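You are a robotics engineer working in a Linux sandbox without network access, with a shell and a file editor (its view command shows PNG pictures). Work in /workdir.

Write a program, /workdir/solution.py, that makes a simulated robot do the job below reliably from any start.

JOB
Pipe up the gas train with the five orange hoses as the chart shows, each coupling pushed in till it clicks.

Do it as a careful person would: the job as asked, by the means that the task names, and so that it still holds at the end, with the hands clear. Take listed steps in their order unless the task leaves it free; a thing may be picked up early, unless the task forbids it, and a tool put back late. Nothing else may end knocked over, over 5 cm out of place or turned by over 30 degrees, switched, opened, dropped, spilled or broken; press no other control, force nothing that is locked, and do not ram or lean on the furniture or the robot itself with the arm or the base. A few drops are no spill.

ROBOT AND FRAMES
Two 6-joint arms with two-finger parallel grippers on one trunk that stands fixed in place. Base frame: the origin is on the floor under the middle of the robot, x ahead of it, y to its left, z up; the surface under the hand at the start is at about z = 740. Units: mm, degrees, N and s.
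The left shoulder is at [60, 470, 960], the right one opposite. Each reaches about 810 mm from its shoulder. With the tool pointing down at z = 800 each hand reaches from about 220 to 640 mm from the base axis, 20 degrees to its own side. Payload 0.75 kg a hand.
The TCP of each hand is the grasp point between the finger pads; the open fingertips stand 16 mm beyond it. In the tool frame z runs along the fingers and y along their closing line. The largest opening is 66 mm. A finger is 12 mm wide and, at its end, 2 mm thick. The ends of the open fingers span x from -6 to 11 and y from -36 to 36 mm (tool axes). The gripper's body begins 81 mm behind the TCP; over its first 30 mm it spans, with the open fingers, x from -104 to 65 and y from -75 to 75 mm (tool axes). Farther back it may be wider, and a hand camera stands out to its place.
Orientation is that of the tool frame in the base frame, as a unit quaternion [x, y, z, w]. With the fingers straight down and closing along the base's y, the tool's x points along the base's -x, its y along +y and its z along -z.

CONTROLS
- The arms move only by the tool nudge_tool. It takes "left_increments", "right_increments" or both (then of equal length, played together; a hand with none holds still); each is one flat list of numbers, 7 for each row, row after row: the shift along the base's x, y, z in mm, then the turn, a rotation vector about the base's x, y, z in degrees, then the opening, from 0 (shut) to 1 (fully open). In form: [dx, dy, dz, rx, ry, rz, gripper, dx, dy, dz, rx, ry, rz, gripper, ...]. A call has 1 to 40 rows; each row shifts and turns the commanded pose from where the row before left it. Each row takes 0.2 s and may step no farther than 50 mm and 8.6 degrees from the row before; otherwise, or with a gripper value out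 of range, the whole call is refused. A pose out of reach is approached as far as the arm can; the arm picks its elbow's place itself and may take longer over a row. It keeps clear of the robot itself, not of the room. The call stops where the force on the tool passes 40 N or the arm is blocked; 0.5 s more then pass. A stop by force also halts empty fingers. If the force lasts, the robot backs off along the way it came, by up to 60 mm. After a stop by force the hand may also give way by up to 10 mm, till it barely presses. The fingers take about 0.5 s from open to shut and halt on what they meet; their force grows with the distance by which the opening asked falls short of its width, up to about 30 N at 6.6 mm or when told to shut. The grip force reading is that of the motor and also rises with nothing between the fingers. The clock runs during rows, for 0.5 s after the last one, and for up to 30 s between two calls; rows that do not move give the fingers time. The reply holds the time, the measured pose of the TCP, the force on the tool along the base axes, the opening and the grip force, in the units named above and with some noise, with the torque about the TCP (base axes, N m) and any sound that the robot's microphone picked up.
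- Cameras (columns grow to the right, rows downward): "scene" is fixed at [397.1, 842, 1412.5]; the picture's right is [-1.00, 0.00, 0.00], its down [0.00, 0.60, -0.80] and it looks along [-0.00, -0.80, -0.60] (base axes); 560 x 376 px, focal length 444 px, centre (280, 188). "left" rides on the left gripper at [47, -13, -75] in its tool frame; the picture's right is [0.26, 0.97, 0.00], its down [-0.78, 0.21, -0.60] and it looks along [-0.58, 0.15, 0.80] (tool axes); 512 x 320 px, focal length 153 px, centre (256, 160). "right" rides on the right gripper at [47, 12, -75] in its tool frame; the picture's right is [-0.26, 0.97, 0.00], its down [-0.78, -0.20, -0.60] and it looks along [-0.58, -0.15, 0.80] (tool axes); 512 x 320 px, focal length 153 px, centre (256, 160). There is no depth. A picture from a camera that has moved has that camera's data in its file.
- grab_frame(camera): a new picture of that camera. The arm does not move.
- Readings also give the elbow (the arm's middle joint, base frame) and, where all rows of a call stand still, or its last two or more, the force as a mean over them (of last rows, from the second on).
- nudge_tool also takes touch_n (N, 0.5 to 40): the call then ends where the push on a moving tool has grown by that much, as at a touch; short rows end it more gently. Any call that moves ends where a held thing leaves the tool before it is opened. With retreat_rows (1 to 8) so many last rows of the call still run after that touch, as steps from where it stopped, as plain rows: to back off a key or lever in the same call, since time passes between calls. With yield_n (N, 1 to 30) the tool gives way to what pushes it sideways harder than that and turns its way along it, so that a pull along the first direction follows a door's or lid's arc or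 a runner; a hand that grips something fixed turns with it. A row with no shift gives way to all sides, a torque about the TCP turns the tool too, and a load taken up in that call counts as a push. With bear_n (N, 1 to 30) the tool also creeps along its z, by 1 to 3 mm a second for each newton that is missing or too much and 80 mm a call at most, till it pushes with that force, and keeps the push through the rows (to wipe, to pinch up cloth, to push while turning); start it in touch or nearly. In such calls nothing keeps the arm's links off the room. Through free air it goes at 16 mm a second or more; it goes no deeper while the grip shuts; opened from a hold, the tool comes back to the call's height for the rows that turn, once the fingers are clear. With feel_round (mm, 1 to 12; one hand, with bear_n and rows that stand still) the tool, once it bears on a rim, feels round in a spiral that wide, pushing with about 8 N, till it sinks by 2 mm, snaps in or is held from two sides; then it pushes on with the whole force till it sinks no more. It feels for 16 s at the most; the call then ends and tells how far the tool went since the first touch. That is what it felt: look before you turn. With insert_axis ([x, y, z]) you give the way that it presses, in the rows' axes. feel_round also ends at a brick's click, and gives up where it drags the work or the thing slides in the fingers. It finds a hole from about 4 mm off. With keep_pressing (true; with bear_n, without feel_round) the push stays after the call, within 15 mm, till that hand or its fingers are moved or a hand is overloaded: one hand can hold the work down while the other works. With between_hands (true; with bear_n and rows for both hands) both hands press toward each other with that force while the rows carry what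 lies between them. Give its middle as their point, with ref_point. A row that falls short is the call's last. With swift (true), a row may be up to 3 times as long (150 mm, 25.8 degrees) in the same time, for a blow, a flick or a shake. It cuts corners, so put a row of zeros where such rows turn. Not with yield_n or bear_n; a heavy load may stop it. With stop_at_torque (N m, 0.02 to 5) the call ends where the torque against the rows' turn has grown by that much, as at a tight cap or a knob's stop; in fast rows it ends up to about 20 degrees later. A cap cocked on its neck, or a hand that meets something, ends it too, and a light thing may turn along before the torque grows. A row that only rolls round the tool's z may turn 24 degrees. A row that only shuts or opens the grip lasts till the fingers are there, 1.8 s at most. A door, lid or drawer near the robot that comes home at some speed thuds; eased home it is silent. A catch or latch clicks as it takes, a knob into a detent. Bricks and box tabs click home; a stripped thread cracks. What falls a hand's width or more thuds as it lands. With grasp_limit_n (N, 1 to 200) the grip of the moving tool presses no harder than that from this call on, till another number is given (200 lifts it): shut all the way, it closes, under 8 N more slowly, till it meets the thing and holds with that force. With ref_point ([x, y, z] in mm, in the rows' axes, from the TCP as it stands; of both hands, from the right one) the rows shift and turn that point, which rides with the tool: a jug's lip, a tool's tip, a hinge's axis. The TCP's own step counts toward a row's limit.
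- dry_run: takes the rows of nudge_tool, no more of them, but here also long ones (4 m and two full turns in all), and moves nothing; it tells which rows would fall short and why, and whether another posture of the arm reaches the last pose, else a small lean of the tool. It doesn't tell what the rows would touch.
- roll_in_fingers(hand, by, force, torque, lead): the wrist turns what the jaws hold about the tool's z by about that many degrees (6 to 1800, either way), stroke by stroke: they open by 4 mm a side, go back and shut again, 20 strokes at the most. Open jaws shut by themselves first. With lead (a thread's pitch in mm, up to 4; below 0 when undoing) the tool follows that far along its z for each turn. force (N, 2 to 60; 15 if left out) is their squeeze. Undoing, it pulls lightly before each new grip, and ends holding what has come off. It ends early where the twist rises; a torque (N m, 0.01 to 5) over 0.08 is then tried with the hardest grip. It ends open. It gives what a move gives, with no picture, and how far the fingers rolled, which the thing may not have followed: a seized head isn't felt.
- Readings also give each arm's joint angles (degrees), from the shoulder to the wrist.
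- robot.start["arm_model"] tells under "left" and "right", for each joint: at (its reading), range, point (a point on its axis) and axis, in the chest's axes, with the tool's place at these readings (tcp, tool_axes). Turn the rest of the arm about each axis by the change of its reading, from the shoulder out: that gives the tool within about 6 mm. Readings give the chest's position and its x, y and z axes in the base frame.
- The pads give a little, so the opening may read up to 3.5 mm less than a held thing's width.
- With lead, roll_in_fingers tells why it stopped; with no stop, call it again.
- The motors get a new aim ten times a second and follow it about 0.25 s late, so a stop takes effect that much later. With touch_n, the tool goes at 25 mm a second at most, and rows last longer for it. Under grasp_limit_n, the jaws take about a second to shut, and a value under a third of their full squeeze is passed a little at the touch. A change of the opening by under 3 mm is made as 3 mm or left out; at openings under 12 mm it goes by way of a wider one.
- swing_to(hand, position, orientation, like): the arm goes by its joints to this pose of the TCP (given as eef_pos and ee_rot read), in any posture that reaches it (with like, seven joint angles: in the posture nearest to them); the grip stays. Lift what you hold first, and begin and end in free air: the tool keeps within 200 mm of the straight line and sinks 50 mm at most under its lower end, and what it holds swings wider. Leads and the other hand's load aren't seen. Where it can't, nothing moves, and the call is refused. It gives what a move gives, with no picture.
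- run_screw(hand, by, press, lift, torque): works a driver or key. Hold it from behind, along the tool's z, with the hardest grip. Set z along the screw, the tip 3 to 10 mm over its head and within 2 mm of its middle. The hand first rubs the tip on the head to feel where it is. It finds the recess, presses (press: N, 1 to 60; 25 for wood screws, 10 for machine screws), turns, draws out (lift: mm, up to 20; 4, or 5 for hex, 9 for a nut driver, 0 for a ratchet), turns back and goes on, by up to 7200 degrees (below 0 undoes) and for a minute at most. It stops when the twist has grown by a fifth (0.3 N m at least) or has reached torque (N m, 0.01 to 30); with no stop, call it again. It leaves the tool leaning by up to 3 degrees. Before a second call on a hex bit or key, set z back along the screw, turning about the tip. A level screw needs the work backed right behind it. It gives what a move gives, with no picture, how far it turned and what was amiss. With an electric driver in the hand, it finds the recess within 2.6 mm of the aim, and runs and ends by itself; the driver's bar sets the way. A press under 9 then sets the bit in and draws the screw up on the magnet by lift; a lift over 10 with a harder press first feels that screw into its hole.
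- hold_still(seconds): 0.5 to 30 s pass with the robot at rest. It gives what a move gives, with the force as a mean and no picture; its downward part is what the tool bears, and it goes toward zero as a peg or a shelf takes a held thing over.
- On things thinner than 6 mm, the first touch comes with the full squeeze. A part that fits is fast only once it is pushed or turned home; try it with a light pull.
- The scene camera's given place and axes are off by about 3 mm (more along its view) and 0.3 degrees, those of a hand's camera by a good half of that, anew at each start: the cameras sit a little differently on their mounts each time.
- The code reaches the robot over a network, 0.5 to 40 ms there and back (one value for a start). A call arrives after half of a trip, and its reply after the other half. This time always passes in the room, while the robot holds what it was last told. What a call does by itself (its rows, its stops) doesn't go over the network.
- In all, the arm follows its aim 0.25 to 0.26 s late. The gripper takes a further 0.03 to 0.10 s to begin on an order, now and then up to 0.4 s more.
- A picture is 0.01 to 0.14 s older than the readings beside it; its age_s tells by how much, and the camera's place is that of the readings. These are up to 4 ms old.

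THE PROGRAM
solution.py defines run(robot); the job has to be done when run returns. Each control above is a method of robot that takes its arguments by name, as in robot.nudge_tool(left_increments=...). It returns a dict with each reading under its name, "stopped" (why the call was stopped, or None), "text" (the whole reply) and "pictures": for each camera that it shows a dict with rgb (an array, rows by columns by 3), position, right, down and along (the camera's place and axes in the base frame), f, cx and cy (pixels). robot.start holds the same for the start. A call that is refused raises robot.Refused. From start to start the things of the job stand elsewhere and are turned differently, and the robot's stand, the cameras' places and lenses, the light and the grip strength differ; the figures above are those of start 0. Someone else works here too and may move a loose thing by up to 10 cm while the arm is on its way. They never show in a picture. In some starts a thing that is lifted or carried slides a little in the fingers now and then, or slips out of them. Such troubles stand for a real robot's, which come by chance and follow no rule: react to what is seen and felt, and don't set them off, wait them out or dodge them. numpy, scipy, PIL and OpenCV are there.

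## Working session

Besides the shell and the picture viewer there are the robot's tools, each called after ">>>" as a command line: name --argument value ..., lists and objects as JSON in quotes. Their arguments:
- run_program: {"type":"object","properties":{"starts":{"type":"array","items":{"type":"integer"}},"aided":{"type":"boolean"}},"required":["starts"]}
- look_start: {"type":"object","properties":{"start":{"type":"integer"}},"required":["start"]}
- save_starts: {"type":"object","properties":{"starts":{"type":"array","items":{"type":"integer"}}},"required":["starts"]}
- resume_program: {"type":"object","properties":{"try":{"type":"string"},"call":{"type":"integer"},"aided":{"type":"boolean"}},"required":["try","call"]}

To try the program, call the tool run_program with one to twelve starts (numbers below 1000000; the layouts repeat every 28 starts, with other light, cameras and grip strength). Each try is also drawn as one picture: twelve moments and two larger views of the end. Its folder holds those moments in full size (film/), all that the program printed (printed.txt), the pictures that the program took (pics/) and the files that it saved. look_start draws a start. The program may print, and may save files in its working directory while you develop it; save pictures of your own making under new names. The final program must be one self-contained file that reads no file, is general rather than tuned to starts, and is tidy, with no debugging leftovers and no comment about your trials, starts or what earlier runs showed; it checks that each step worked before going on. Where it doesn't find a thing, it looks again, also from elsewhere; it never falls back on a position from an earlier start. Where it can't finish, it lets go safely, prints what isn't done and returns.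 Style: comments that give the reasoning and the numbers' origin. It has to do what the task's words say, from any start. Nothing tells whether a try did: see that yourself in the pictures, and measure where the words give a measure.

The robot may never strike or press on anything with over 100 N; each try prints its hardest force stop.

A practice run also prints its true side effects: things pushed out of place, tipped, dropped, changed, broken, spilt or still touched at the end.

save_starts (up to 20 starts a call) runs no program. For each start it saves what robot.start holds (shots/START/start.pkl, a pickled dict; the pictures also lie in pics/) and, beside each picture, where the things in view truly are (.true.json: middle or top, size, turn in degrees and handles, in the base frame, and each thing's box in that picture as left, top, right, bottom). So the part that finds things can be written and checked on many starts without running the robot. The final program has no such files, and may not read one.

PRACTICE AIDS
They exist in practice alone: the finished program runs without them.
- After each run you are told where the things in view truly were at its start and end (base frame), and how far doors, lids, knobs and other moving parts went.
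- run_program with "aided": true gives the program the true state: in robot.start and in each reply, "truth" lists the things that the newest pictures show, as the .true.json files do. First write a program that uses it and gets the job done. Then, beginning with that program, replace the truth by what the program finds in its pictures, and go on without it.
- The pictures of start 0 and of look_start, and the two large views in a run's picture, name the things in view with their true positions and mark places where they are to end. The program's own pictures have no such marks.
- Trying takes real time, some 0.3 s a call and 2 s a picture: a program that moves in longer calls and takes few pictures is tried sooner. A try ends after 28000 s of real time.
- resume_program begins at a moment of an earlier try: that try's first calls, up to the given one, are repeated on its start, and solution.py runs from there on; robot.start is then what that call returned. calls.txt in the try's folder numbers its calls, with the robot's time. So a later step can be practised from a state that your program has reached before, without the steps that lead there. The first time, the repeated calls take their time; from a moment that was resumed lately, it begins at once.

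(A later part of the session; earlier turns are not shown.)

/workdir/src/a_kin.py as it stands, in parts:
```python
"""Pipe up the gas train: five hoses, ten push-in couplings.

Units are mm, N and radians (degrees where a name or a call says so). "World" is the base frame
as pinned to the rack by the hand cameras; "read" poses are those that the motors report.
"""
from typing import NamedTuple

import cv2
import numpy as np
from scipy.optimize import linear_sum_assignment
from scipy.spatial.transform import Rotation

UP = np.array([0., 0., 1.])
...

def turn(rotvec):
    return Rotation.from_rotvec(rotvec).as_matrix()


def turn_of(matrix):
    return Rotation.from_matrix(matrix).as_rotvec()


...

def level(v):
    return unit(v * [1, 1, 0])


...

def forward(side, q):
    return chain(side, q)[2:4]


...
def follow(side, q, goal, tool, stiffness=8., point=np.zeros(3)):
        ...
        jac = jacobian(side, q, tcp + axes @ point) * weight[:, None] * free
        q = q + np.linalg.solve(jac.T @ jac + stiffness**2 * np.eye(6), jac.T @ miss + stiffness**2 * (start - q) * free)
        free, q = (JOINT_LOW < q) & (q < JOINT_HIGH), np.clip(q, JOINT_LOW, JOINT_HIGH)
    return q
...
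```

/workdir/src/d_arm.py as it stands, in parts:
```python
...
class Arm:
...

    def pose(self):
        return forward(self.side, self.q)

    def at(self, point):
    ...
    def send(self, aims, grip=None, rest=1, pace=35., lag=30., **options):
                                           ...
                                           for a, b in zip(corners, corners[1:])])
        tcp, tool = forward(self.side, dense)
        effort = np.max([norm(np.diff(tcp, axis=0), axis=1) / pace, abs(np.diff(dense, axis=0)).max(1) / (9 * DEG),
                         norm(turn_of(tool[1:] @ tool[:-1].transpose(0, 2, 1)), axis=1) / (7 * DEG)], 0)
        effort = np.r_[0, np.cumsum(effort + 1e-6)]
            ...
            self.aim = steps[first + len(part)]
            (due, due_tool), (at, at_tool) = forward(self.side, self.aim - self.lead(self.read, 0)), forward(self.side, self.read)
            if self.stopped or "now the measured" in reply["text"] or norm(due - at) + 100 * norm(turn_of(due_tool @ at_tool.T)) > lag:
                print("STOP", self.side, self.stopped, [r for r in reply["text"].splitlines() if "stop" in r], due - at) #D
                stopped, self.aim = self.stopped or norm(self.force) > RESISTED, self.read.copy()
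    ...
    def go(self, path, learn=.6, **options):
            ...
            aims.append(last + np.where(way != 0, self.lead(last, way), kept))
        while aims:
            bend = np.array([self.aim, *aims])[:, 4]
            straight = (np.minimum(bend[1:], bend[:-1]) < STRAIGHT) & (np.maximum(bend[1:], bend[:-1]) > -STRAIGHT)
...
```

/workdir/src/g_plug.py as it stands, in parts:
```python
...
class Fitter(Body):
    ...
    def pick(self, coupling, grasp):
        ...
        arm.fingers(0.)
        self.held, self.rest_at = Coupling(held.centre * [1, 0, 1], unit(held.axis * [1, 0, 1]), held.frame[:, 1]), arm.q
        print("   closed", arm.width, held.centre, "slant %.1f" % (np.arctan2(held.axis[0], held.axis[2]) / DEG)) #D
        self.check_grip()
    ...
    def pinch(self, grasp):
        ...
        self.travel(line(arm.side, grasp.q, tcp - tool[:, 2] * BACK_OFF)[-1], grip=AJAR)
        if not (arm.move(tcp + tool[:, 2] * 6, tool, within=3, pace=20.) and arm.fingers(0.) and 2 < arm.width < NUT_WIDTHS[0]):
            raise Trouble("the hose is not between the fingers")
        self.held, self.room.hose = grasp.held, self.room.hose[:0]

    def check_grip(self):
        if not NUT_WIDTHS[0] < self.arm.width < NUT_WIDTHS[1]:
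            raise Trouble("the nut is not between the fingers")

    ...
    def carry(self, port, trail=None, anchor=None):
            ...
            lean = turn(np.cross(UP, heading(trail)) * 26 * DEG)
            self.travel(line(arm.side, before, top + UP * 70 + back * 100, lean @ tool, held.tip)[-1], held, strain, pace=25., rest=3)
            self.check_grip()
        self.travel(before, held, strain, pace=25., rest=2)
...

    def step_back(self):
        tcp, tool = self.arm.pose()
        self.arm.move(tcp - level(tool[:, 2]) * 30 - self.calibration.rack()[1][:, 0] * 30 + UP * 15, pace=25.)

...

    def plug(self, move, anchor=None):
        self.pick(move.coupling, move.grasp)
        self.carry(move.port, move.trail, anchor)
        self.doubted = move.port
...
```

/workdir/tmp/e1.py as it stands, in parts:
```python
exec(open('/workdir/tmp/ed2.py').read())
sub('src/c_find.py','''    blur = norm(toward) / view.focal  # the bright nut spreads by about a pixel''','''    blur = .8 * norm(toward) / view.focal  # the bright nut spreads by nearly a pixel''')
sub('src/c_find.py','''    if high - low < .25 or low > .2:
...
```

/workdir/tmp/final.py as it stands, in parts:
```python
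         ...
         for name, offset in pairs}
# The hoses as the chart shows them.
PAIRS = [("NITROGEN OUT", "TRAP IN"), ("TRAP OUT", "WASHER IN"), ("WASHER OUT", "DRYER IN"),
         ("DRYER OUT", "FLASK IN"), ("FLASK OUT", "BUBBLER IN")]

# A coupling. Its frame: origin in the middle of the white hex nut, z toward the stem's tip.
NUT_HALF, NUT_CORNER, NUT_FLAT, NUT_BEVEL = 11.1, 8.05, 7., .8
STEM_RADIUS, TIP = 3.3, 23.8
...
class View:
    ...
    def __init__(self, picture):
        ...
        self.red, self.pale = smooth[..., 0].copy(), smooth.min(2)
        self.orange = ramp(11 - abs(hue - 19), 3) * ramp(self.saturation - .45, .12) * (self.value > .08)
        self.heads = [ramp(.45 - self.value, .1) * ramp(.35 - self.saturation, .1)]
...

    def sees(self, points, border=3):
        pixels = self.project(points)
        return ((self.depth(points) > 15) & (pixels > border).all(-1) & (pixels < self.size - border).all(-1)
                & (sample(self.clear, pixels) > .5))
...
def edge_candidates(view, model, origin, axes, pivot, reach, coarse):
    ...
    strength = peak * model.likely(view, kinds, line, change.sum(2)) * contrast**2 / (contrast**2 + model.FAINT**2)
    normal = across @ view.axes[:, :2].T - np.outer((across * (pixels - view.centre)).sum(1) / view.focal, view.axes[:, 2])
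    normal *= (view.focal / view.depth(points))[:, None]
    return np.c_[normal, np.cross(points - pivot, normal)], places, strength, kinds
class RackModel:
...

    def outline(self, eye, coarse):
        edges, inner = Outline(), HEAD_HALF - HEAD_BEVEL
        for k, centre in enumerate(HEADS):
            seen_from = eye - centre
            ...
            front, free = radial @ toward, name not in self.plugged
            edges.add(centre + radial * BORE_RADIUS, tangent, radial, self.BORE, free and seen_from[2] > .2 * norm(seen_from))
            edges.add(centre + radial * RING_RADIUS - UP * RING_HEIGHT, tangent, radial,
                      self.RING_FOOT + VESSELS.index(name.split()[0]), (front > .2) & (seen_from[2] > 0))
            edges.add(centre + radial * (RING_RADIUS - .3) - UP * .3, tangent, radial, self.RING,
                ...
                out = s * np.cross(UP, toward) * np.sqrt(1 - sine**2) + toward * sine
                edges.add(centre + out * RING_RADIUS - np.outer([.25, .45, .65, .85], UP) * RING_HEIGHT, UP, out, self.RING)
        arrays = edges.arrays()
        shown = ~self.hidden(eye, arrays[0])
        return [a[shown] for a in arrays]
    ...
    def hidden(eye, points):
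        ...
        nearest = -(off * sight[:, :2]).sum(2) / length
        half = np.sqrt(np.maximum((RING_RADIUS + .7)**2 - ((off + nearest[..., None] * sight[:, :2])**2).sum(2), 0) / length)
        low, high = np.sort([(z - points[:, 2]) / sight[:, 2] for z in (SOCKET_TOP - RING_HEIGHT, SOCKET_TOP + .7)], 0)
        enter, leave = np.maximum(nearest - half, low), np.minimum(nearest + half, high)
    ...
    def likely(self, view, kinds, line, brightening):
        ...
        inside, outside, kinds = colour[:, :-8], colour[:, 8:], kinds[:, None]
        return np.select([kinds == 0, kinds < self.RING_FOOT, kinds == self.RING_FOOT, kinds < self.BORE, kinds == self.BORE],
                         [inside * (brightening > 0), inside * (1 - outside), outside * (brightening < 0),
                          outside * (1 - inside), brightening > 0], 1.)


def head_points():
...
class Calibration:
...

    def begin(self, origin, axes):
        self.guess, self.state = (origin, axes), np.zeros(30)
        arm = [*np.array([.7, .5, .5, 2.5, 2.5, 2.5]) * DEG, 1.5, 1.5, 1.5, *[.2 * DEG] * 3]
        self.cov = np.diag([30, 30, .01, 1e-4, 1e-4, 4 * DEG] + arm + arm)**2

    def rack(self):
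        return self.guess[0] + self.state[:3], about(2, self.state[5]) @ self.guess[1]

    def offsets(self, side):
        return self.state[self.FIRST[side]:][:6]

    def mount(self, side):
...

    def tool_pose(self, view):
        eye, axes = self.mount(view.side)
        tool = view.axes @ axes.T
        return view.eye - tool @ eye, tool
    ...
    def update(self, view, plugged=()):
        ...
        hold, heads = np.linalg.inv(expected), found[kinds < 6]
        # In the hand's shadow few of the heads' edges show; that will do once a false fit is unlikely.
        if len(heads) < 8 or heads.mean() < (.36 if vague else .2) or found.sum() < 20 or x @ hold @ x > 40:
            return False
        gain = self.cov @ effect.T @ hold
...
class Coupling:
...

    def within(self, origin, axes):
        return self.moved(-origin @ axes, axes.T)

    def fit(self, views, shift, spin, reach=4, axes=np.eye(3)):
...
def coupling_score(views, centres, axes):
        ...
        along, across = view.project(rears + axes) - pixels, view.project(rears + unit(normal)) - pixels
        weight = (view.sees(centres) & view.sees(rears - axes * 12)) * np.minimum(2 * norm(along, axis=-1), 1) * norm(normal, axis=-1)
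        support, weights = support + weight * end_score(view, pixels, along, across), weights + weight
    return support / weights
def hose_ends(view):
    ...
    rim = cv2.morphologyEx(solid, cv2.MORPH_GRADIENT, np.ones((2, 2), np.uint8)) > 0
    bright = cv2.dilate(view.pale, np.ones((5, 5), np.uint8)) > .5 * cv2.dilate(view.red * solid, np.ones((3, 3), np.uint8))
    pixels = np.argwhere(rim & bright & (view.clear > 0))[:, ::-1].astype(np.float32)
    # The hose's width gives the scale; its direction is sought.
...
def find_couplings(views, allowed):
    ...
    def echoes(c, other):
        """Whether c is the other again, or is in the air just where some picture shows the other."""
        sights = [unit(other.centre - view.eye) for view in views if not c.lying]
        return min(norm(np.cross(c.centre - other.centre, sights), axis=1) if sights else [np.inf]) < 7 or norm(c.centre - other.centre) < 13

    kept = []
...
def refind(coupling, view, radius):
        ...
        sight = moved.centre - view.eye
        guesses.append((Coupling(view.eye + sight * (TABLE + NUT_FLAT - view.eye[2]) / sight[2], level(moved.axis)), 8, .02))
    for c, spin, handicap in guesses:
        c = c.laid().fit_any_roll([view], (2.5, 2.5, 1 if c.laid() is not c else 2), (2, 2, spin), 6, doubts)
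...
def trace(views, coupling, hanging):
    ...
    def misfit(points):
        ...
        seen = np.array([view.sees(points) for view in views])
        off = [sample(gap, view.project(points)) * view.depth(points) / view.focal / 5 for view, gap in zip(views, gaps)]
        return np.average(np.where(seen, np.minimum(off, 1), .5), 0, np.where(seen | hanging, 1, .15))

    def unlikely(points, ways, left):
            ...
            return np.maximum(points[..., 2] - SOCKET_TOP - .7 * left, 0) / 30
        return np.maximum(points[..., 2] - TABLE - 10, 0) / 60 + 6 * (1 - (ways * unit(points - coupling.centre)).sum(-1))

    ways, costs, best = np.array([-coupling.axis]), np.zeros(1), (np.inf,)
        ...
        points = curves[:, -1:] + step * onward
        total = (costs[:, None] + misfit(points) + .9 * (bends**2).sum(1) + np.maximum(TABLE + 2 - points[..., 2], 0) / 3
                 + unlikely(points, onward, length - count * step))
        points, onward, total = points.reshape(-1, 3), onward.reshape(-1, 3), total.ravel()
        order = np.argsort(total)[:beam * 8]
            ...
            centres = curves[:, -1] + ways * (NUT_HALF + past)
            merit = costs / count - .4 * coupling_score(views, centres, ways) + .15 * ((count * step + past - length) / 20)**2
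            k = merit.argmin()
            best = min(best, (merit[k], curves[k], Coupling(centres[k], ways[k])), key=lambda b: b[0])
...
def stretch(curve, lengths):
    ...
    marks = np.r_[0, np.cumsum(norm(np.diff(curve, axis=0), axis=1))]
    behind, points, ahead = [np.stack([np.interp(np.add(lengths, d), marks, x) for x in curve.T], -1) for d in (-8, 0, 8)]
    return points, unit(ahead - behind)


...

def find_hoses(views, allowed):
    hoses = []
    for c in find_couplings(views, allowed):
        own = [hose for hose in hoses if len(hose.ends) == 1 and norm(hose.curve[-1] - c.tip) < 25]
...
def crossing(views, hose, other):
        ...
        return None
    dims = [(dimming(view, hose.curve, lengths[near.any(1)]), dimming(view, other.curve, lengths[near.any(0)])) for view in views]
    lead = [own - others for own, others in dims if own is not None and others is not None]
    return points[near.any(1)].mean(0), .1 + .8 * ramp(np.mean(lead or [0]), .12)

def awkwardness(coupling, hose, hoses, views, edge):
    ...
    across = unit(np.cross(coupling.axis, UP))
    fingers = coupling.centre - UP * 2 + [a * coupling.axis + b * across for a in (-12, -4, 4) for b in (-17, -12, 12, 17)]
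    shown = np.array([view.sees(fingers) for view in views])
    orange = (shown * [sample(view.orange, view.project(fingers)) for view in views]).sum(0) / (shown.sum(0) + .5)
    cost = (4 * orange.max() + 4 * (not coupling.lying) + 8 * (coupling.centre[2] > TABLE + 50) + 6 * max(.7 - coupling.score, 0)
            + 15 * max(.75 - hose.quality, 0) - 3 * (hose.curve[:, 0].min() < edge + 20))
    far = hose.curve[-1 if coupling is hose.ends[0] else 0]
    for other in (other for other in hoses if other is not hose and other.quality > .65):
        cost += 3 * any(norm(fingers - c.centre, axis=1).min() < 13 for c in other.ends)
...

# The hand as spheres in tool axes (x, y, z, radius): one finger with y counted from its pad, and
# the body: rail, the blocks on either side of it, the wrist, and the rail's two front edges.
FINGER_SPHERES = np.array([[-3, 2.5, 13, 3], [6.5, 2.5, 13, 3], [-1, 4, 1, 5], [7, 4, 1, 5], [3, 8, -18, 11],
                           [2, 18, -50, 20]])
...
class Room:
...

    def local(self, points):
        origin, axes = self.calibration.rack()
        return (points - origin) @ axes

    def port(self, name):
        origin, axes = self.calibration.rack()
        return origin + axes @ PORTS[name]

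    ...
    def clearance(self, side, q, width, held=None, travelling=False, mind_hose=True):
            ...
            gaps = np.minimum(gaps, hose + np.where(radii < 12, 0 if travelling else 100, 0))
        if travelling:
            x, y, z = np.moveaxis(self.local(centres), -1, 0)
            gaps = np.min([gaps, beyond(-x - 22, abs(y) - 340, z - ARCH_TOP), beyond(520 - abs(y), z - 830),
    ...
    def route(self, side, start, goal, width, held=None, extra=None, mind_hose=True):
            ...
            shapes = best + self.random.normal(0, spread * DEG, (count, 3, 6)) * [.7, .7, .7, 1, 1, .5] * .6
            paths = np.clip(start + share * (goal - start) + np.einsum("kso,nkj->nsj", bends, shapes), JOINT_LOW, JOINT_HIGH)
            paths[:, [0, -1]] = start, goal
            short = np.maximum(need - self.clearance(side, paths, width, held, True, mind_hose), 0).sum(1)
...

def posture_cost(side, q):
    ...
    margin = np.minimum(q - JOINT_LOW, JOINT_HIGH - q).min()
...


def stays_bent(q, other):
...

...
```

```bash
cd /workdir && rm -rf bak_029 && cp -r src bak_029 && cat > tmp/p4.py <<'E'
exec(open('/workdir/tmp/ed2.py').read())
f='a_kin.py'
between(f,'"""Pipe up the gas train','from typing','''"""Pipe up the gas train: five hoses, ten push-in couplings.

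The hand cameras find the rack, and every picture of it calibrates the soft arms. Then, hose by
hose: a loose coupling is taken by its nut, steered over its socket by sight, set in by feel and
pushed till it clicks and stands flush; the hose is followed to its other end, which is plugged
in alike. After any mishap the program looks again and goes on from what it sees.

Units are mm, N and radians (degrees where a name or a call says so). "World" is the base frame
as pinned to the rack by the hand cameras; "read" poses are those that the motors report. Scores
run from 0 to 1. Costs only rank choices: 1 is a slight drawback, 10 a reason to find another way.
"""
''')
sub(f,'''        q = q + np.linalg.solve(jac.T @ jac + stiffness**2 * np.eye(6), jac.T @ miss + stiffness**2 * (start - q) * free)
''','''        pull = jac.T @ miss + stiffness**2 * (start - q) * free
        q = q + np.linalg.solve(jac.T @ jac + stiffness**2 * np.eye(6), pull)
''')
sub(f,'''def forward(side, q):
''','''def forward(side, q):
    """The TCP and the tool's axes."""
''')
sub(f,'''def turn(rotvec):
''','''def turn(rotvec):
    """The rotation matrix of a rotation vector."""
''')
sub(f,'''def turn_of(matrix):
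''','''def turn_of(matrix):
    """The rotation vector of a rotation matrix."""
''')
sub(f,'''def level(v):
''','''def level(v):
    """The direction of v as seen from above."""
''')

f='b_see.py'
sub(f,'''# The hoses as the chart shows them.
''','''# The chart's five arrows, each from an outlet to an inlet.
''')
sub(f,'''# A coupling. Its frame: origin in the middle of the white hex nut, z toward the stem's tip.
''','''# A coupling, measured in close views. Its frame: origin in the middle of the white hex nut, z
# toward the stem's tip.
''')
sub(f,'''        self.orange = ramp(11 - abs(hue - 19), 3)''','''        # The hoses' hue is 19 degrees; the red head's and the yellow head's lie over 11 from that.
        self.orange = ramp(11 - abs(hue - 19), 3)''')
sub(f,'''    def sees(self, points, border=3):
''','''    def sees(self, points, border=3):
        """Whether points lie within the picture, and not behind a finger."""
''')
sub(f,'''    normal = across @ view.axes[:, :2].T - np.outer((across * (pixels - view.centre)).sum(1) / view.focal, view.axes[:, 2])
''','''    off_centre = (across * (pixels - view.centre)).sum(1) / view.focal
    normal = across @ view.axes[:, :2].T - np.outer(off_centre, view.axes[:, 2])
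''')
sub(f,'''    def outline(self, eye, coarse):
        edges, inner''','''    def outline(self, eye, coarse):
        """The edges that show from the eye. A coarse fit goes by the heads alone."""
        edges, inner''')
sub(f,'''            edges.add(centre + radial * BORE_RADIUS, tangent, radial, self.BORE, free and seen_from[2] > .2 * norm(seen_from))
''','''            edges.add(centre + radial * BORE_RADIUS, tangent, radial, self.BORE,
                      free and seen_from[2] > .2 * norm(seen_from))
''')
sub(f,'''                edges.add(centre + out * RING_RADIUS - np.outer([.25, .45, .65, .85], UP) * RING_HEIGHT, UP, out, self.RING)
''','''                edges.add(centre + out * RING_RADIUS - np.outer([.25, .45, .65, .85], UP) * RING_HEIGHT,
                          UP, out, self.RING)
''')
sub(f,'''        half = np.sqrt(np.maximum((RING_RADIUS + .7)**2 - ((off + nearest[..., None] * sight[:, :2])**2).sum(2), 0) / length)
''','''        passing = ((off + nearest[..., None] * sight[:, :2])**2).sum(2)
        half = np.sqrt(np.maximum((RING_RADIUS + .7)**2 - passing, 0) / length)
''')
sub(f,'''        return np.select([kinds == 0, kinds < self.RING_FOOT, kinds == self.RING_FOOT, kinds < self.BORE, kinds == self.BORE],
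                         [inside * (brightening > 0), inside * (1 - outside), outside * (brightening < 0),
                          outside * (1 - inside), brightening > 0], 1.)
''','''        return np.select([kinds == 0, kinds < self.RING_FOOT, kinds == self.RING_FOOT,
                          kinds < self.BORE, kinds == self.BORE],
                         [inside * (brightening > 0), inside * (1 - outside), outside * (brightening < 0),
                          outside * (1 - inside), brightening > 0], 1.)
''')
sub(f,'''    def begin(self, origin, axes):
''','''    def begin(self, origin, axes):
        """Start from a rough place of the rack. The doubts for an arm add up to the few degrees that
        its readings may be off, and the 1.5 mm and 0.2 degrees of a camera's seat. The rack stands level."""
''')
sub(f,'''    def rack(self):
''','''    def rack(self):
        """Its origin and axes."""
''')
sub(f,'''    def offsets(self, side):
''','''    def offsets(self, side):
        """True joint angles less read ones."""
''')
sub(f,'''    def tool_pose(self, view):
''','''    def tool_pose(self, view):
        """The TCP and tool axes of the hand that took the view."""
''')
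sub(f,'''        # In the hand's shadow few of the heads' edges show; that will do once a false fit is unlikely.
''','''        # In the hand's shadow few of the heads' edges show; that will do once a false fit is unlikely.
        # The last test is one of chi-square, which a true fit all but never fails.
''')

f='c_find.py'
sub(f,'''    def outline(self, eye, coarse):
        edges, toward''','''    def outline(self, eye, coarse):
        """The edges that show from the eye. A coarse fit leaves out the faint ones on the nut's faces."""
        edges, toward''')
sub(f,'''    def within(self, origin, axes):
''','''    def within(self, origin, axes):
        """The same coupling as seen from such a frame."""
''')
sub(f,'''        weight = (view.sees(centres) & view.sees(rears - axes * 12)) * np.minimum(2 * norm(along, axis=-1), 1) * norm(normal, axis=-1)
''','''        shown = view.sees(centres) & view.sees(rears - axes * 12)
        weight = shown * np.minimum(2 * norm(along, axis=-1), 1) * norm(normal, axis=-1)
''')
sub(f,'''    bright = cv2.dilate(view.pale, np.ones((5, 5), np.uint8)) > .5 * cv2.dilate(view.red * solid, np.ones((3, 3), np.uint8))
''','''    hose_red = cv2.dilate(view.red * solid, np.ones((3, 3), np.uint8))
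    bright = cv2.dilate(view.pale, np.ones((5, 5), np.uint8)) > .5 * hose_red
''')
sub(f,'''        sights = [unit(other.centre - view.eye) for view in views if not c.lying]
        return min(norm(np.cross(c.centre - other.centre, sights), axis=1) if sights else [np.inf]) < 7 or norm(c.centre - other.centre) < 13
''','''        apart = c.centre - other.centre
        in_line = any(norm(np.cross(apart, unit(other.centre - view.eye))) < NUT_FLAT for view in views)
        return norm(apart) < 13 or in_line and not c.lying
''')
sub(f,'''        guesses.append((Coupling(view.eye + sight * (TABLE + NUT_FLAT - view.eye[2]) / sight[2], level(moved.axis)), 8, .02))
''','''        on_table = view.eye + sight * (TABLE + NUT_FLAT - view.eye[2]) / sight[2]
        guesses.append((Coupling(on_table, level(moved.axis)), 8, .02))
''')
sub(f,'''        off = [sample(gap, view.project(points)) * view.depth(points) / view.focal / 5 for view, gap in zip(views, gaps)]
''','''        off = [sample(gap, view.project(points)) * view.depth(points) / view.focal / 5
               for view, gap in zip(views, gaps)]
''')
sub(f,'''        return np.maximum(points[..., 2] - TABLE - 10, 0) / 60 + 6 * (1 - (ways * unit(points - coupling.centre)).sum(-1))
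''','''        straightness = (ways * unit(points - coupling.centre)).sum(-1)
        return np.maximum(points[..., 2] - TABLE - 10, 0) / 60 + 6 * (1 - straightness)
''')
sub(f,'''        total = (costs[:, None] + misfit(points) + .9 * (bends**2).sum(1) + np.maximum(TABLE + 2 - points[..., 2], 0) / 3
                 + unlikely(points, onward, length - count * step))
''','''        total = (costs[:, None] + misfit(points) + .9 * (bends**2).sum(1)
                 + np.maximum(TABLE + 2 - points[..., 2], 0) / 3 + unlikely(points, onward, length - count * step))
''')
sub(f,'''            merit = costs / count - .4 * coupling_score(views, centres, ways) + .15 * ((count * step + past - length) / 20)**2
''','''            merit = (costs / count - .4 * coupling_score(views, centres, ways)
                     + .15 * ((count * step + past - length) / 20)**2)
''')
sub(f,'''    behind, points, ahead = [np.stack([np.interp(np.add(lengths, d), marks, x) for x in curve.T], -1) for d in (-8, 0, 8)]
''','''    behind, points, ahead = [np.stack([np.interp(np.add(lengths, d), marks, x) for x in curve.T], -1)
                             for d in (-8, 0, 8)]
''')
sub(f,'''def find_hoses(views, allowed):
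''','''def find_hoses(views, allowed):
    """The loose hoses, each followed from the surer of its couplings."""
''')
sub(f,'''    dims = [(dimming(view, hose.curve, lengths[near.any(1)]), dimming(view, other.curve, lengths[near.any(0)])) for view in views]
''','''    dims = [(dimming(view, hose.curve, lengths[near.any(1)]), dimming(view, other.curve, lengths[near.any(0)]))
            for view in views]
''')
sub(f,'''    fingers = coupling.centre - UP * 2 + [a * coupling.axis + b * across for a in (-12, -4, 4) for b in (-17, -12, 12, 17)]
''','''    fingers = coupling.centre - UP * 2 + [a * coupling.axis + b * across
                                          for a in (-12, -4, 4) for b in (-17, -12, 12, 17)]
''')
sub(f,'''    cost = (4 * orange.max() + 4 * (not coupling.lying) + 8 * (coupling.centre[2] > TABLE + 50) + 6 * max(.7 - coupling.score, 0)
            + 15 * max(.75 - hose.quality, 0) - 3 * (hose.curve[:, 0].min() < edge + 20))
''','''    cost = (4 * orange.max() + 4 * (not coupling.lying) + 8 * (coupling.centre[2] > TABLE + 50)
            + 6 * max(.7 - coupling.score, 0) + 15 * max(.75 - hose.quality, 0)
            - 3 * (hose.curve[:, 0].min() < edge + 20))
''')

f='d_arm.py'
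sub(f,'''    def pose(self):
''','''    def pose(self):
        """The TCP and the tool's axes."""
''')
sub(f,'''        tcp, tool = forward(self.side, dense)
        effort''','''        tcp, tool = forward(self.side, dense)
        # A row may turn the tool by 8.6 degrees; 7 leaves a margin, and no joint is asked for over 9.
        effort''')
sub(f,'''            (due, due_tool), (at, at_tool) = forward(self.side, self.aim - self.lead(self.read, 0)), forward(self.side, self.read)
            if self.stopped or "now the measured" in reply["text"] or norm(due - at) + 100 * norm(turn_of(due_tool @ at_tool.T)) > lag:
''','''            due, due_tool = forward(self.side, self.aim - self.lead(self.read, 0))
            at, at_tool = forward(self.side, self.read)
            behind = norm(due - at) + 100 * norm(turn_of(due_tool @ at_tool.T))
            if self.stopped or "now the measured" in reply["text"] or behind > lag:
''')
sub(f,'''        while aims:
''','''        while aims:  # by rows, but past a straight wrist by short joint moves
''')

f='e_plan.py'
sub(f,'''# The hand as spheres in tool axes (x, y, z, radius): one finger with y counted from its pad, and
# the body: rail, the blocks on either side of it, the wrist, and the rail's two front edges.
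''','''# The hand as spheres in tool axes (x, y, z, radius), from its given spans and its pictures: one
# finger with y counted from its pad, and the body: rail, the blocks on either side of it, the
# wrist, and the rail's two front edges. The room's sizes are measured in the pictures.
''')
sub(f,'''    def local(self, points):
''','''    def local(self, points):
        """World points in the rack's frame."""
''')
sub(f,'''    def port(self, name):
''','''    def port(self, name):
        """The middle of a socket's mouth."""
''')
sub(f,'''        if travelling:
            x, y, z''','''        if travelling:  # other things may stand on the table beyond the rack's ends
            x, y, z''')
sub(f,'''            paths = np.clip(start + share * (goal - start) + np.einsum("kso,nkj->nsj", bends, shapes), JOINT_LOW, JOINT_HIGH)
''','''            paths = start + share * (goal - start) + np.einsum("kso,nkj->nsj", bends, shapes)
            paths = np.clip(paths, JOINT_LOW, JOINT_HIGH)
''')
sub(f,'def posture_cost(side, q):','def posture_cost(q):')
sub(f,'''abs(slant - 62) / 15 + posture_cost(side, q)''','''abs(slant - 62) / 15 + posture_cost(q)''')
sub(f,'''[posture_cost(side, q) + (azimuth''','''[posture_cost(q) + (azimuth''')
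sub(f,'''    return 2 * sum(max(1 - room / (enough * DEG), 0) for room, enough in ((margin, 15), (q[2] - CRANK, 45), (abs(q[4]), 30)))
''','''    return 2 * sum(max(1 - room / (enough * DEG), 0)
                   for room, enough in ((margin, 15), (q[2] - CRANK, 45), (abs(q[4]), 30)))
''')
sub(f,'''    return abs(other - q).max() < 45 * DEG and min(abs(q[4]), abs(other[4])) > STRAIGHT + 4 * DEG and q[4] * other[4] > 0
''','''    return (abs(other - q).max() < 45 * DEG and q[4] * other[4] > 0
            and min(abs(q[4]), abs(other[4])) > STRAIGHT + 4 * DEG)
''')
sub(f,'''class Grasp(NamedTuple):
''','''class Grasp(NamedTuple):
    """One arm's way of holding a coupling where it is."""
''')
sub(f,'''    return sorted([option._replace(cost=option.cost + max(7 - gap, 0) / 3) for option, gap in zip(options, gaps) if gap > 1],
                  key=lambda option: option.cost)
''','''    return sorted([option._replace(cost=option.cost + max(7 - gap, 0) / 3)
                   for option, gap in zip(options, gaps) if gap > 1], key=lambda option: option.cost)
''')
sub(f,'''    trail: float = None
''','''    trail: float = None  # the azimuth in which the hose is to hang from the port
''')
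sub(f,'''    def once(self, key, compute):
''','''    def once(self, key, compute):
        """Keep a result for the life of this planner."""
''')
sub(f,'''        return self.once(coupling, lambda: [grasp for side in SHOULDER for grasp in grasps(self.room, side, coupling)[:40]])
''','''        """The better grasps of both arms."""
        return self.once(coupling, lambda: [grasp for side in SHOULDER
                                            for grasp in grasps(self.room, side, coupling)[:40]])
''')
sub(f,'''    def move(self, coupling, port, trail=None):
''','''    def move(self, coupling, port, trail=None):
        """The best way to take the coupling into the port with one grasp."""
''')
sub(f,'''            options = self.once((grasp.side, port, *grasp.held.centre), lambda: seats(self.room, grasp.side, grasp.held, port))
''','''            options = self.once((grasp.side, port, *grasp.held.centre),
                                lambda: seats(self.room, grasp.side, grasp.held, port))
''')
sub(f,'''                            [(Coupling(*stretch(curve, length)), self.move(end, port).cost + self.whim * self.room.random.random())
''','''                            [(Coupling(*stretch(curve, length)),
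                              self.move(end, port).cost + self.whim * self.room.random.random())
''')
sub(f,'''        table = [[min((move._replace(cost=move.cost + c.trouble) for c in hose.ends for move in [self.first_move(c, pair)]),
                      key=lambda move: move.cost) for hose in hoses] + [Move()] * len(pairs) for pair in pairs]
''','''        table = [[cheapest(move._replace(cost=move.cost + c.trouble)
                           for c in hose.ends for move in [self.first_move(c, pair)])
                  for hose in hoses] + [Move()] * len(pairs) for pair in pairs]
''')
sub(f,'''        move = min((table[i][j] for i, j in zip(rows, columns)), key=lambda move: move.cost)
''','''        move = cheapest(table[i][j] for i, j in zip(rows, columns))
''')
sub(f,'''            move = min([self.relay(c, [(place, onward + c.trouble + 3 * norm(place.axis - c.axis)) for place, onward in places])
                        for hose in hoses for c in hose.ends] + [move], key=lambda move: move.cost)
''','''            move = cheapest(self.relay(c, [(place, onward + c.trouble + 3 * norm(place.axis - c.axis))
                                           for place, onward in places]) for hose in hoses for c in hose.ends)
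''')
sub(f,'''        return min(moves + [Move()], key=lambda move: move.cost)
''','''        return cheapest(moves)
''')
sub(f,'''            move = min(move, detour, key=lambda move: move.cost)
''','''            move = cheapest([move, detour])
''')
sub(f,'''        return min(moves, key=lambda move: move.cost)._replace(bare=True)
''','''        return cheapest(moves)._replace(bare=True)
''')
sub(f,'''        return min(moves, key=lambda move: move.cost)

    def pull_off''','''        return cheapest(moves)

    def pull_off''')
sub(f,'''class Planner:
''','''def cheapest(moves):
    return min(moves, key=lambda move: move.cost, default=Move())


class Planner:
''')

f='f_job.py'
sub(f,'''    def picture(self, arm):
''','''    def picture(self, arm):
        """A hand's view, placed by its joints alone."""
''')
sub(f,'''        x = fit_edges([view], RackModel(self.room.plugged), origin, axes, view.eye, np.diag([6] * 3 + [.3 * DEG] * 3)**2,
''','''        doubt = np.diag([6] * 3 + [.3 * DEG] * 3)**2  # its own 3 mm and 0.3 degrees, and the arms' few mm
        x = fit_edges([view], RackModel(self.room.plugged), origin, axes, view.eye, doubt,
''')
sub(f,'''    def park(self):
''','''    def park(self):
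        """Take the working arm up and to its own side, out of the other's way."""
''')
sub(f,'''    def use(self, side):
''','''    def use(self, side):
        """Make this the working arm."""
''')
sub(f,'''        for azimuth in sorted(range(-90, 91, 15), key=lambda azimuth: abs(abs(azimuth) - 30) + self.room.random.uniform(0, 10)):
''','''        for azimuth in sorted(range(-90, 91, 15), key=lambda a: abs(abs(a) - 30) + self.room.random.uniform(0, 10)):
''')
sub(f,'''                    new = self.looks_from([(point - pointing(azimuth * DEG, pitch * DEG)[:, 2] * distance, azimuth, pitch)])
''','''                    place = point - pointing(azimuth * DEG, pitch * DEG)[:, 2] * distance
                    new = self.looks_from([(place, azimuth, pitch)])
''')

f='g_plug.py'
sub(f,'''        self.held, self.rest_at = Coupling(held.centre * [1, 0, 1], unit(held.axis * [1, 0, 1]), held.frame[:, 1]), arm.q
''','''        self.held = Coupling(held.centre * [1, 0, 1], unit(held.axis * [1, 0, 1]), held.frame[:, 1])  # the pads centre it
        self.rest_at = arm.q
''')
sub(f,'''        if not (arm.move(tcp + tool[:, 2] * 6, tool, within=3, pace=20.) and arm.fingers(0.) and 2 < arm.width < NUT_WIDTHS[0]):
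''','''        if not (arm.move(tcp + tool[:, 2] * 6, tool, within=3, pace=20.) and arm.fingers(0.)
                and 2 < arm.width < NUT_WIDTHS[0]):
''')
sub(f,'''    def check_grip(self):
''','''    def check_grip(self):
        """The opening tells whether the nut is still there."""
''')
sub(f,'''            self.travel(line(arm.side, before, top + UP * 70 + back * 100, lean @ tool, held.tip)[-1], held, strain, pace=25., rest=3)
''','''            leaning = line(arm.side, before, top + UP * 70 + back * 100, lean @ tool, held.tip)[-1]
            self.travel(leaning, held, strain, pace=25., rest=3)
''')
sub(f,'''    def step_back(self):
''','''    def step_back(self):
        """Leave the rack's front, so that the arm is free to travel."""
''')
sub(f,'''    def plug(self, move, anchor=None):
''','''    def plug(self, move, anchor=None):
        """One coupling's whole way, from where it lies till it is home."""
''')

f='h_job.py'
sub(f,'''            views += self.looks_from([([330, s * 170, 1050] + shift, 0, 0), ([370, s * 200, 1040] + shift, 0, 18)], [side])
''','''            stations = [([330, s * 170, 1050] + shift, 0, 0), ([370, s * 200, 1040] + shift, 0, 18)]
            views += self.looks_from(stations, [side])
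''')
sub(f,'''two by each hand; from other places if it is not the first try."""''','''two by each hand; after a setback, from other places."""''')
sub(f,'''        return curve[k] if coupling.centre[2] < TABLE + 50 and x[0] < -PLATE_HALF[0] - TIP and k and abs(y[k]) < PLATE_HALF[1] else None
''','''        in_front = coupling.centre[2] < TABLE + 50 and x[0] < -PLATE_HALF[0] - TIP
        return curve[k] if in_front and x[k] > 0 and abs(y[k]) < PLATE_HALF[1] else None
''')
sub(f,'''                on_top = [other for other in hoses if other is not hose and other.quality > .65
                          and norm(stretch(other.curve, np.arange(0, SPAN, 4))[0][:, :2] - c.centre[:2], axis=1).min() < 45]
                away = [pair for pair in pairs if abs(np.mean([self.room.port(name)[1] for name in pair]) - place[1]) > 160]
''','''                lengths = np.arange(0, SPAN, 4)
                on_top = [other for other in hoses if other is not hose and other.quality > .65
                          and norm((stretch(other.curve, lengths)[0] - c.centre)[:, :2], axis=1).min() < 45]
                away = [(a, b) for a, b in pairs if abs((self.room.port(a) + self.room.port(b)) / 2 - place)[1] > 160]
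''')
between(f,'''        views = []
        for stations in ([([x - 230''','''            room.hose, guess, quality''','''        before = [([x - 230, y - t * 150, 960], t * 40, 40), ([x - 240, y, 1040], 0, 38),
                  ([x - 230, y + t * 100, 1000], -t * 25, 40)]
        above = [([x - 170, y + t * 220, 1060], -t * 50, 25), ([x - 130, y, 1130], 0, 10),
                 ([x - 170, y - t * 260, 1060], t * 50, 25)]
        views = []
        for stations in (before, above):
            views += self.looks_from([(place + shift, *angles) for place, *angles in stations]) + [self.scene()]
''')
sub(f,'''        c = surest(find_couplings(self.close_up(top + UP * 18), lambda points: norm(points - top - UP * 25, axis=-1) < 22))
''','''        views = self.close_up(top + UP * 18)
        c = surest(find_couplings(views, lambda points: norm(points - top - UP * 25, axis=-1) < 22))
''')
sub(f,'''                room.hose = hanging(room.port(anchor), azimuth_of(forward(move.rest.side, move.rest.q)[0] - room.port(anchor)))[0]
''','''                top = room.port(anchor)
                room.hose = hanging(top, azimuth_of(forward(move.rest.side, move.rest.q)[0] - top))[0]
''')
sub(f,'''            near = sorted((view for view in views if view.pinned and view.sees(top + UP * 30)), key=lambda view: norm(view.eye - top))
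''','''            near = sorted((view for view in views if view.pinned and view.sees(top + UP * 30)),
                          key=lambda view: norm(view.eye - top))
''')
sub(f,'''    def pipe_up(self):
''','''    def pipe_up(self):
        """Go on till all couplings are seen to be home, or till eight attempts in a row bring none home."""
''')
sub(f,'''def run(robot):
''','''def run(robot):
    """Do the job, and take the hands clear whether it is done or not."""
''')
E
python tmp/p4.py; ./final.sh tmp/final.py; python tmp/lint.py tmp/final.py | grep -v 'no doc'; awk 'length($0)>120 {print NR": "$0}' tmp/final.py; wc -l tmp/final.py; ls shots | tr '\n' ' '
```

```text
prints: [2058, 2055, 1868, 2043]
1617:         self.held = Coupling(held.centre * [1, 0, 1], unit(held.axis * [1, 0, 1]), held.frame[:, 1])  # the pads centre it
2058 tmp/final.py
0 1 10 11 12 13 14 15 16 17 18 19 2 20 21 22 23 24 25 26 27 3 4 5 6 7 8 9 
```

>>> save_starts --starts '[28,33,82]'

```text
shots/28: start.pkl, pics/000_scene.true.json, pics/000_right.true.json, pics/000_left.true.json
shots/33: start.pkl, pics/000_scene.true.json, pics/000_right.true.json, pics/000_left.true.json
shots/82: start.pkl, pics/000_scene.true.json, pics/000_right.true.json, pics/000_left.true.json
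```

```bash
cd /workdir && python - <<'E'
exec(open('/workdir/tmp/ed2.py').read())
sub('g_plug.py','''        self.held = Coupling(held.centre * [1, 0, 1], unit(held.axis * [1, 0, 1]), held.frame[:, 1])  # the pads centre it
''','''        # The pads bring the nut into their middle plane.
        self.held = Coupling(held.centre * [1, 0, 1], unit(held.axis * [1, 0, 1]), held.frame[:, 1])
''')
E
./final.sh tmp/final.py; cat > tmp/replay.py <<'E'
import pickle,sys,cv2,numpy as np,importlib.util
run,s=sys.argv[1],sys.argv[1].split('start')[1]
sp=importlib.util.spec_from_file_location('fin','/workdir/tmp/final.py');m=importlib.util.module_from_spec(sp);sp.loader.exec_module(m)
L=[l for l in pickle.load(open(f'/workdir/runs/{run}/log.pkl','rb')) if 'call' in l]
class R:
    class Refused(Exception): pass
    start=pickle.load(open(f'/workdir/shots/{s}/start.pkl','rb'));k=0;worst=0
    def __getattr__(self,name):
        def call(**kw):
            l=L[R.k];R.k+=1
            assert l['call']==name and set(kw)==set(l['kw']),('differs',R.k,name,l['call'])
            for a,v in kw.items():
                if isinstance(v,list):
                    assert len(v)==len(l['kw'][a]),('differs',R.k,a)
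                    d=abs(np.array(v)-l['kw'][a]).max();R.worst=max(R.worst,d);assert d<.5,('differs',R.k,a,d)
            r=dict(l['r'])
            if 'pictures' in r: r['pictures']={c:{**p,'rgb':cv2.imdecode(p['png'],1)} for c,p in r['pictures'].items()}
            return r
        return call
try: m.run(R())
except AssertionError as e: print(e)
print(run,'matched',R.k,'of',len(L),'worst',R.worst)
E
(timeout 550 python tmp/replay.py 027_start28 & timeout 550 python tmp/replay.py 027_start33; wait); rm -rf tmp/__pycache__
```

```text
('differs', 38, 'right_increments')
027_start33 matched 38 of 596 worst 0
('differs', 39, 'right_increments')
027_start28 matched 39 of 591 worst 0
```

```bash
cd /workdir && sed -i "s#'/workdir/tmp/final.py'#(sys.argv[2:] or ['/workdir/tmp/final.py'])[0]#" tmp/replay.py && ls bak_027 bak_028 bak_029 | tr '\n' ' '; for b in 027 028 029; do cat bak_$b/*.py | grep -v '#D$' > tmp/f$b.py; done; sed '/^import pickle as _pk/,$d' runs/027_start28/solution.py | grep -v '#D$' > tmp/frun.py; diff tmp/frun.py tmp/f028.py; grep -E '^\[(3[0-9]|40)\]' runs/027_start28/out.txt | cut -c1-200; for f in frun f029; do timeout 100 python tmp/replay.py 027_start28 tmp/$f.py || echo "$f: no difference within the time" ; done
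```

```text
bak_027: a_kin.py b_see.py c_find.py d_arm.py e_plan.py f_job.py g_plug.py h_job.py  bak_028: a_kin.py b_see.py c_find.py d_arm.py e_plan.py f_job.py g_plug.py h_job.py  bak_029: a_kin.py b_see.py c_find.py d_arm.py e_plan.py f_job.py g_plug.py h_job.py 1522a1523
>         self.setbacks = 0  # since the last coupling went home
1542a1544,1545
>         if coupling.centre[2] < TABLE + NUT_FLAT + .1:  # let the table set the depth: it may be 3 mm lower than thought
>             arm.move(arm.pose()[0] - UP * 3, pace=20., learn=0)
1546a1550,1551
>         if arm.width < 12 and self.setbacks < 3:  # a full grip reads 12.4 mm at least
>             raise Trouble("the fingers have only the nut's edge")
1760a1766
>         facing = self.arm.width > NUT_WIDTHS[0]  # else the fingers have slid off, and the hand is elsewhere
1762c1768
<         self.seat(move.port, facing=True)
---
>         self.seat(move.port, facing)
1804d1809
<         self.setbacks = 0
1964,1965d1968
< 
< 
[31]    refind 0.76 [1.27, 1.21] [-2.5 -0.9  0.5] [-0. -1. -0.] [ 0.  -1.  -0.1]
[31]       true pick [427.0, -282.0, 747.0] seen-true [-10.4  -8.6   0. ] tilt true 90 seen 90
[33]    refind 0.77 [1.26, 1.19] [-0.3 -0.2 -0.8] [-0. -1. -0.] [-0. -1. -0.]
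[33]       true pick [427.0, -282.0, 747.0] seen-true [-10.7  -8.9   0. ] tilt true 90 seen 90
[36]    refind 0.77 [1.29, 1.23] [ 0.   0.6 -0.7] [-0. -1. -0.] [-0. -1. -0.]
[36]       true pick [427.0, -282.0, 747.0] seen-true [-10.7  -8.3   0. ] tilt true 90 seen 90
[38]    refind 0.77 [1.3, 1.24] [-0.1 -0.1 -1. ] [-0. -1. -0.] [-0. -1. -0.]
[38]       true pick [427.0, -282.0, 747.0] seen-true [-10.8  -8.4   0. ] tilt true 90 seen 90
[39]    closed 14.6 [ 3.5 -0.2 14.4] slant 60.2
027_start28 matched 591 of 591 worst 0
('differs', 39, 'right_increments')
027_start28 matched 39 of 591 worst 0
```

```bash
cd /workdir && python - <<'E'
s=open('tmp/final.py').read()
a='''        if coupling.centre[2] < TABLE + NUT_FLAT + .1:'''
assert s.count(a)==1
s=s.replace(a,'        if False:').replace('if arm.width < 12 and self.setbacks < 3:','if False:')
open('tmp/fcmp.py','w').write(s)
E
(timeout 550 python tmp/replay.py 027_start28 tmp/fcmp.py & timeout 550 python tmp/replay.py 027_start33 tmp/fcmp.py; wait); rm -rf tmp/__pycache__
```

```text
('differs', 155, 'nudge_tool', 'grab_frame')
027_start28 matched 155 of 591 worst 0
Looking again: the nut is not between the fingers
027_start33 matched 596 of 596 worst 0
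```

```bash
cd /workdir && grep -E '^\[(1[45][0-9])\]' runs/027_start28/out.txt | cut -c1-200; python tmp/t38.py 027_start28 146 158 | cut -c1-150
```

```text
[140]       true held [555.0, 139.0, 901.0] seen-true [ 0.5 -9.3 -0.1] tilt true 2 seen 1
[140]    held False 0.62 [0.62, 0.33, 0.32, 0.56, 0.53, 0.28, 0.28] [ 0.6 -1.6 18.8] slant 61.3 side -2.8
[140]    sight True [  0.6  81.  123.3   1.4] miss [ 1.4 -0.1 11.1] tilt [0.6 0.2] fk-seen [-0.2  0.1  0.1]
[144]       true held [555.0, 139.0, 891.0] seen-true [-0.3 -9.8  0.3] tilt true 2 seen 0
[144]    held True 0.54 [0.54, 0.5, 0.32, 0.47, 0.54, 0.26, 0.27] [ 0.7 -1.5 18.8] slant 61.3 side -3.0
[144]    sight True [  0.6  87.  126.4   1.8] miss [ 0.3 -0.4  1.5] tilt [0.1 0. ] fk-seen [-0.2  0.3  0.1]
[146]    spot 3 [0. 0.] poised [0.  0.1 1.7] landed [-1.6  0.5 -3.7] [ 0.3 -0.5  5.5]
[147]    spot 5 [0. 0.] poised [0.  0.1 1.7] landed [-2.2  0.3 -4.8] [ 0.6 -4.2 11.1]
[148]    push 8 0 [-0.3  0.4 -1.2] [ 0.6  3.5 16.1] 
[149]    push 11 0 [-0.1  0.5 -1.2] [ 2.   0.6 20.5] 
[150] STOP left stopped in row 5 (left hand): the held thing left the tool; the commanded pose is now the measured one ['stopped in row 5 (left hand): the held thing left the tool; the commanded pose 
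[151]    push 13 0 [-19.2  14.2 -51.7] [0.1 5.4 0.2] 
[155]    standing 0.47 gap 4.8
[158]    behind 4.791230534279343 7.8
[159]    push 9 0 [-0.1 -0.7 -0.2] [ 1.5 -0.5 17.4] 
146 nudge l 6 d [ -3.   1. -14.] pos [542.1, 130.3, 898.6] F [0.49, -0.25, 5.45] w 14.3 q [ 52.  51.  61. -65.  76. 102.] left joints allow a turn abo
147 nudge l 5 d [ -4.   0. -10.] pos [541.7, 129.9, 897.5] F [2.9, -3.03, 11.14] w 14.3 q [ 53.  51.  62. -65.  76. 102.] left joints allow a turn abo
148 nudge l 6 d [ -4.   1. -12.] pos [541.2, 130.1, 896.3] F [-1.27, 3.32, 16.08] w 14.3 q [ 53.  51.  62. -65.  76. 102.] left joints allow a turn ab
149 nudge l 5 d [ -3.   1. -11.] pos [541.3, 130.2, 896.3] F [1.34, 1.55, 20.46] w 14.3 q [ 53.  51.  62. -65.  76. 102.] left joints allow a turn abo
150 nudge l 5 d [ -3.   1. -10.] pos [521.7, 131.1, 845.3] F [0.89, -0.88, 9.93] w 0.0 q [ 53.  54.  63. -60.  75. 102.] left joints allow a turn abou
151 swing l 1 d [0 0 0] pos [522.1, 131.1, 847.1] F [-2.7, 4.7, 0.2] w 0.0 q [ 53.  54.  63. -60.  76. 102.] 
152 nudge l 2 d [ -3.   1. -10.] pos [522.3, 131.0, 846.9] F [-0.6, 1.9, 1.3] w 0.0 q [ 53.  54.  63. -60.  75. 102.] left joints allow a turn about t
153 nudge l 4 d [0. 0. 0.] pos [522.1, 131.0, 846.6] F [0.3, -0.29, 0.96] w 24.0 q [ 53.  54.  63. -60.  75. 102.] left joints allow a turn about the 
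154 nudge l 5 d [-25. -26.  28.] pos [494.4, 109.2, 857.8] F [0.4, -0.9, -3.1] w 24.0 q [ 57.  53.  62. -59.  79. 103.] left joints allow a turn about
156 nudge l 8 d [62. 33. 49.] pos [554.9, 135.6, 918.9] F [-6.6, 7.6, 0.1] w 24.0 q [ 50.  51.  53. -59.  79.  90.] left joints allow a turn about the
157 nudge l 8 d [-5. -2. -8.] pos [554.8, 134.7, 915.1] F [-1.1, 1.8, 1.4] w 24.0 q [ 50.  52.  53. -59.  79.  90.] left joints allow a turn about the
158 nudge l 4 d [0. 0. 0.] pos [554.5, 134.9, 914.2] F [-3.22, 4.43, 1.82] w 7.8 q [ 50.  52.  53. -59.  79.  90.] left joints allow a turn about the 
```

```bash
cd /workdir && ./final.sh && cp -r src bak_030 && python tmp/lint.py solution.py | grep -v 'no doc'; grep -nE '#D|truth|pickle|open\(|note\(' solution.py; grep -niE '#.*(trial|start|run |earlier|layout)' solution.py; grep -n 'print(' solution.py; wc solution.py
```

```text
prints: [2059, 2056, 1869, 2044]
73:# Link lengths and joint ranges (less a margin) as robot.start["arm_model"] gives them.
1869:                print("Letting go here:", trouble)
2044:                print("Looking again:", trouble)
2056:            print("Stopped:", trouble)
2059:            print("Not done:", port)
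  2059  14951 110844 solution.py
```

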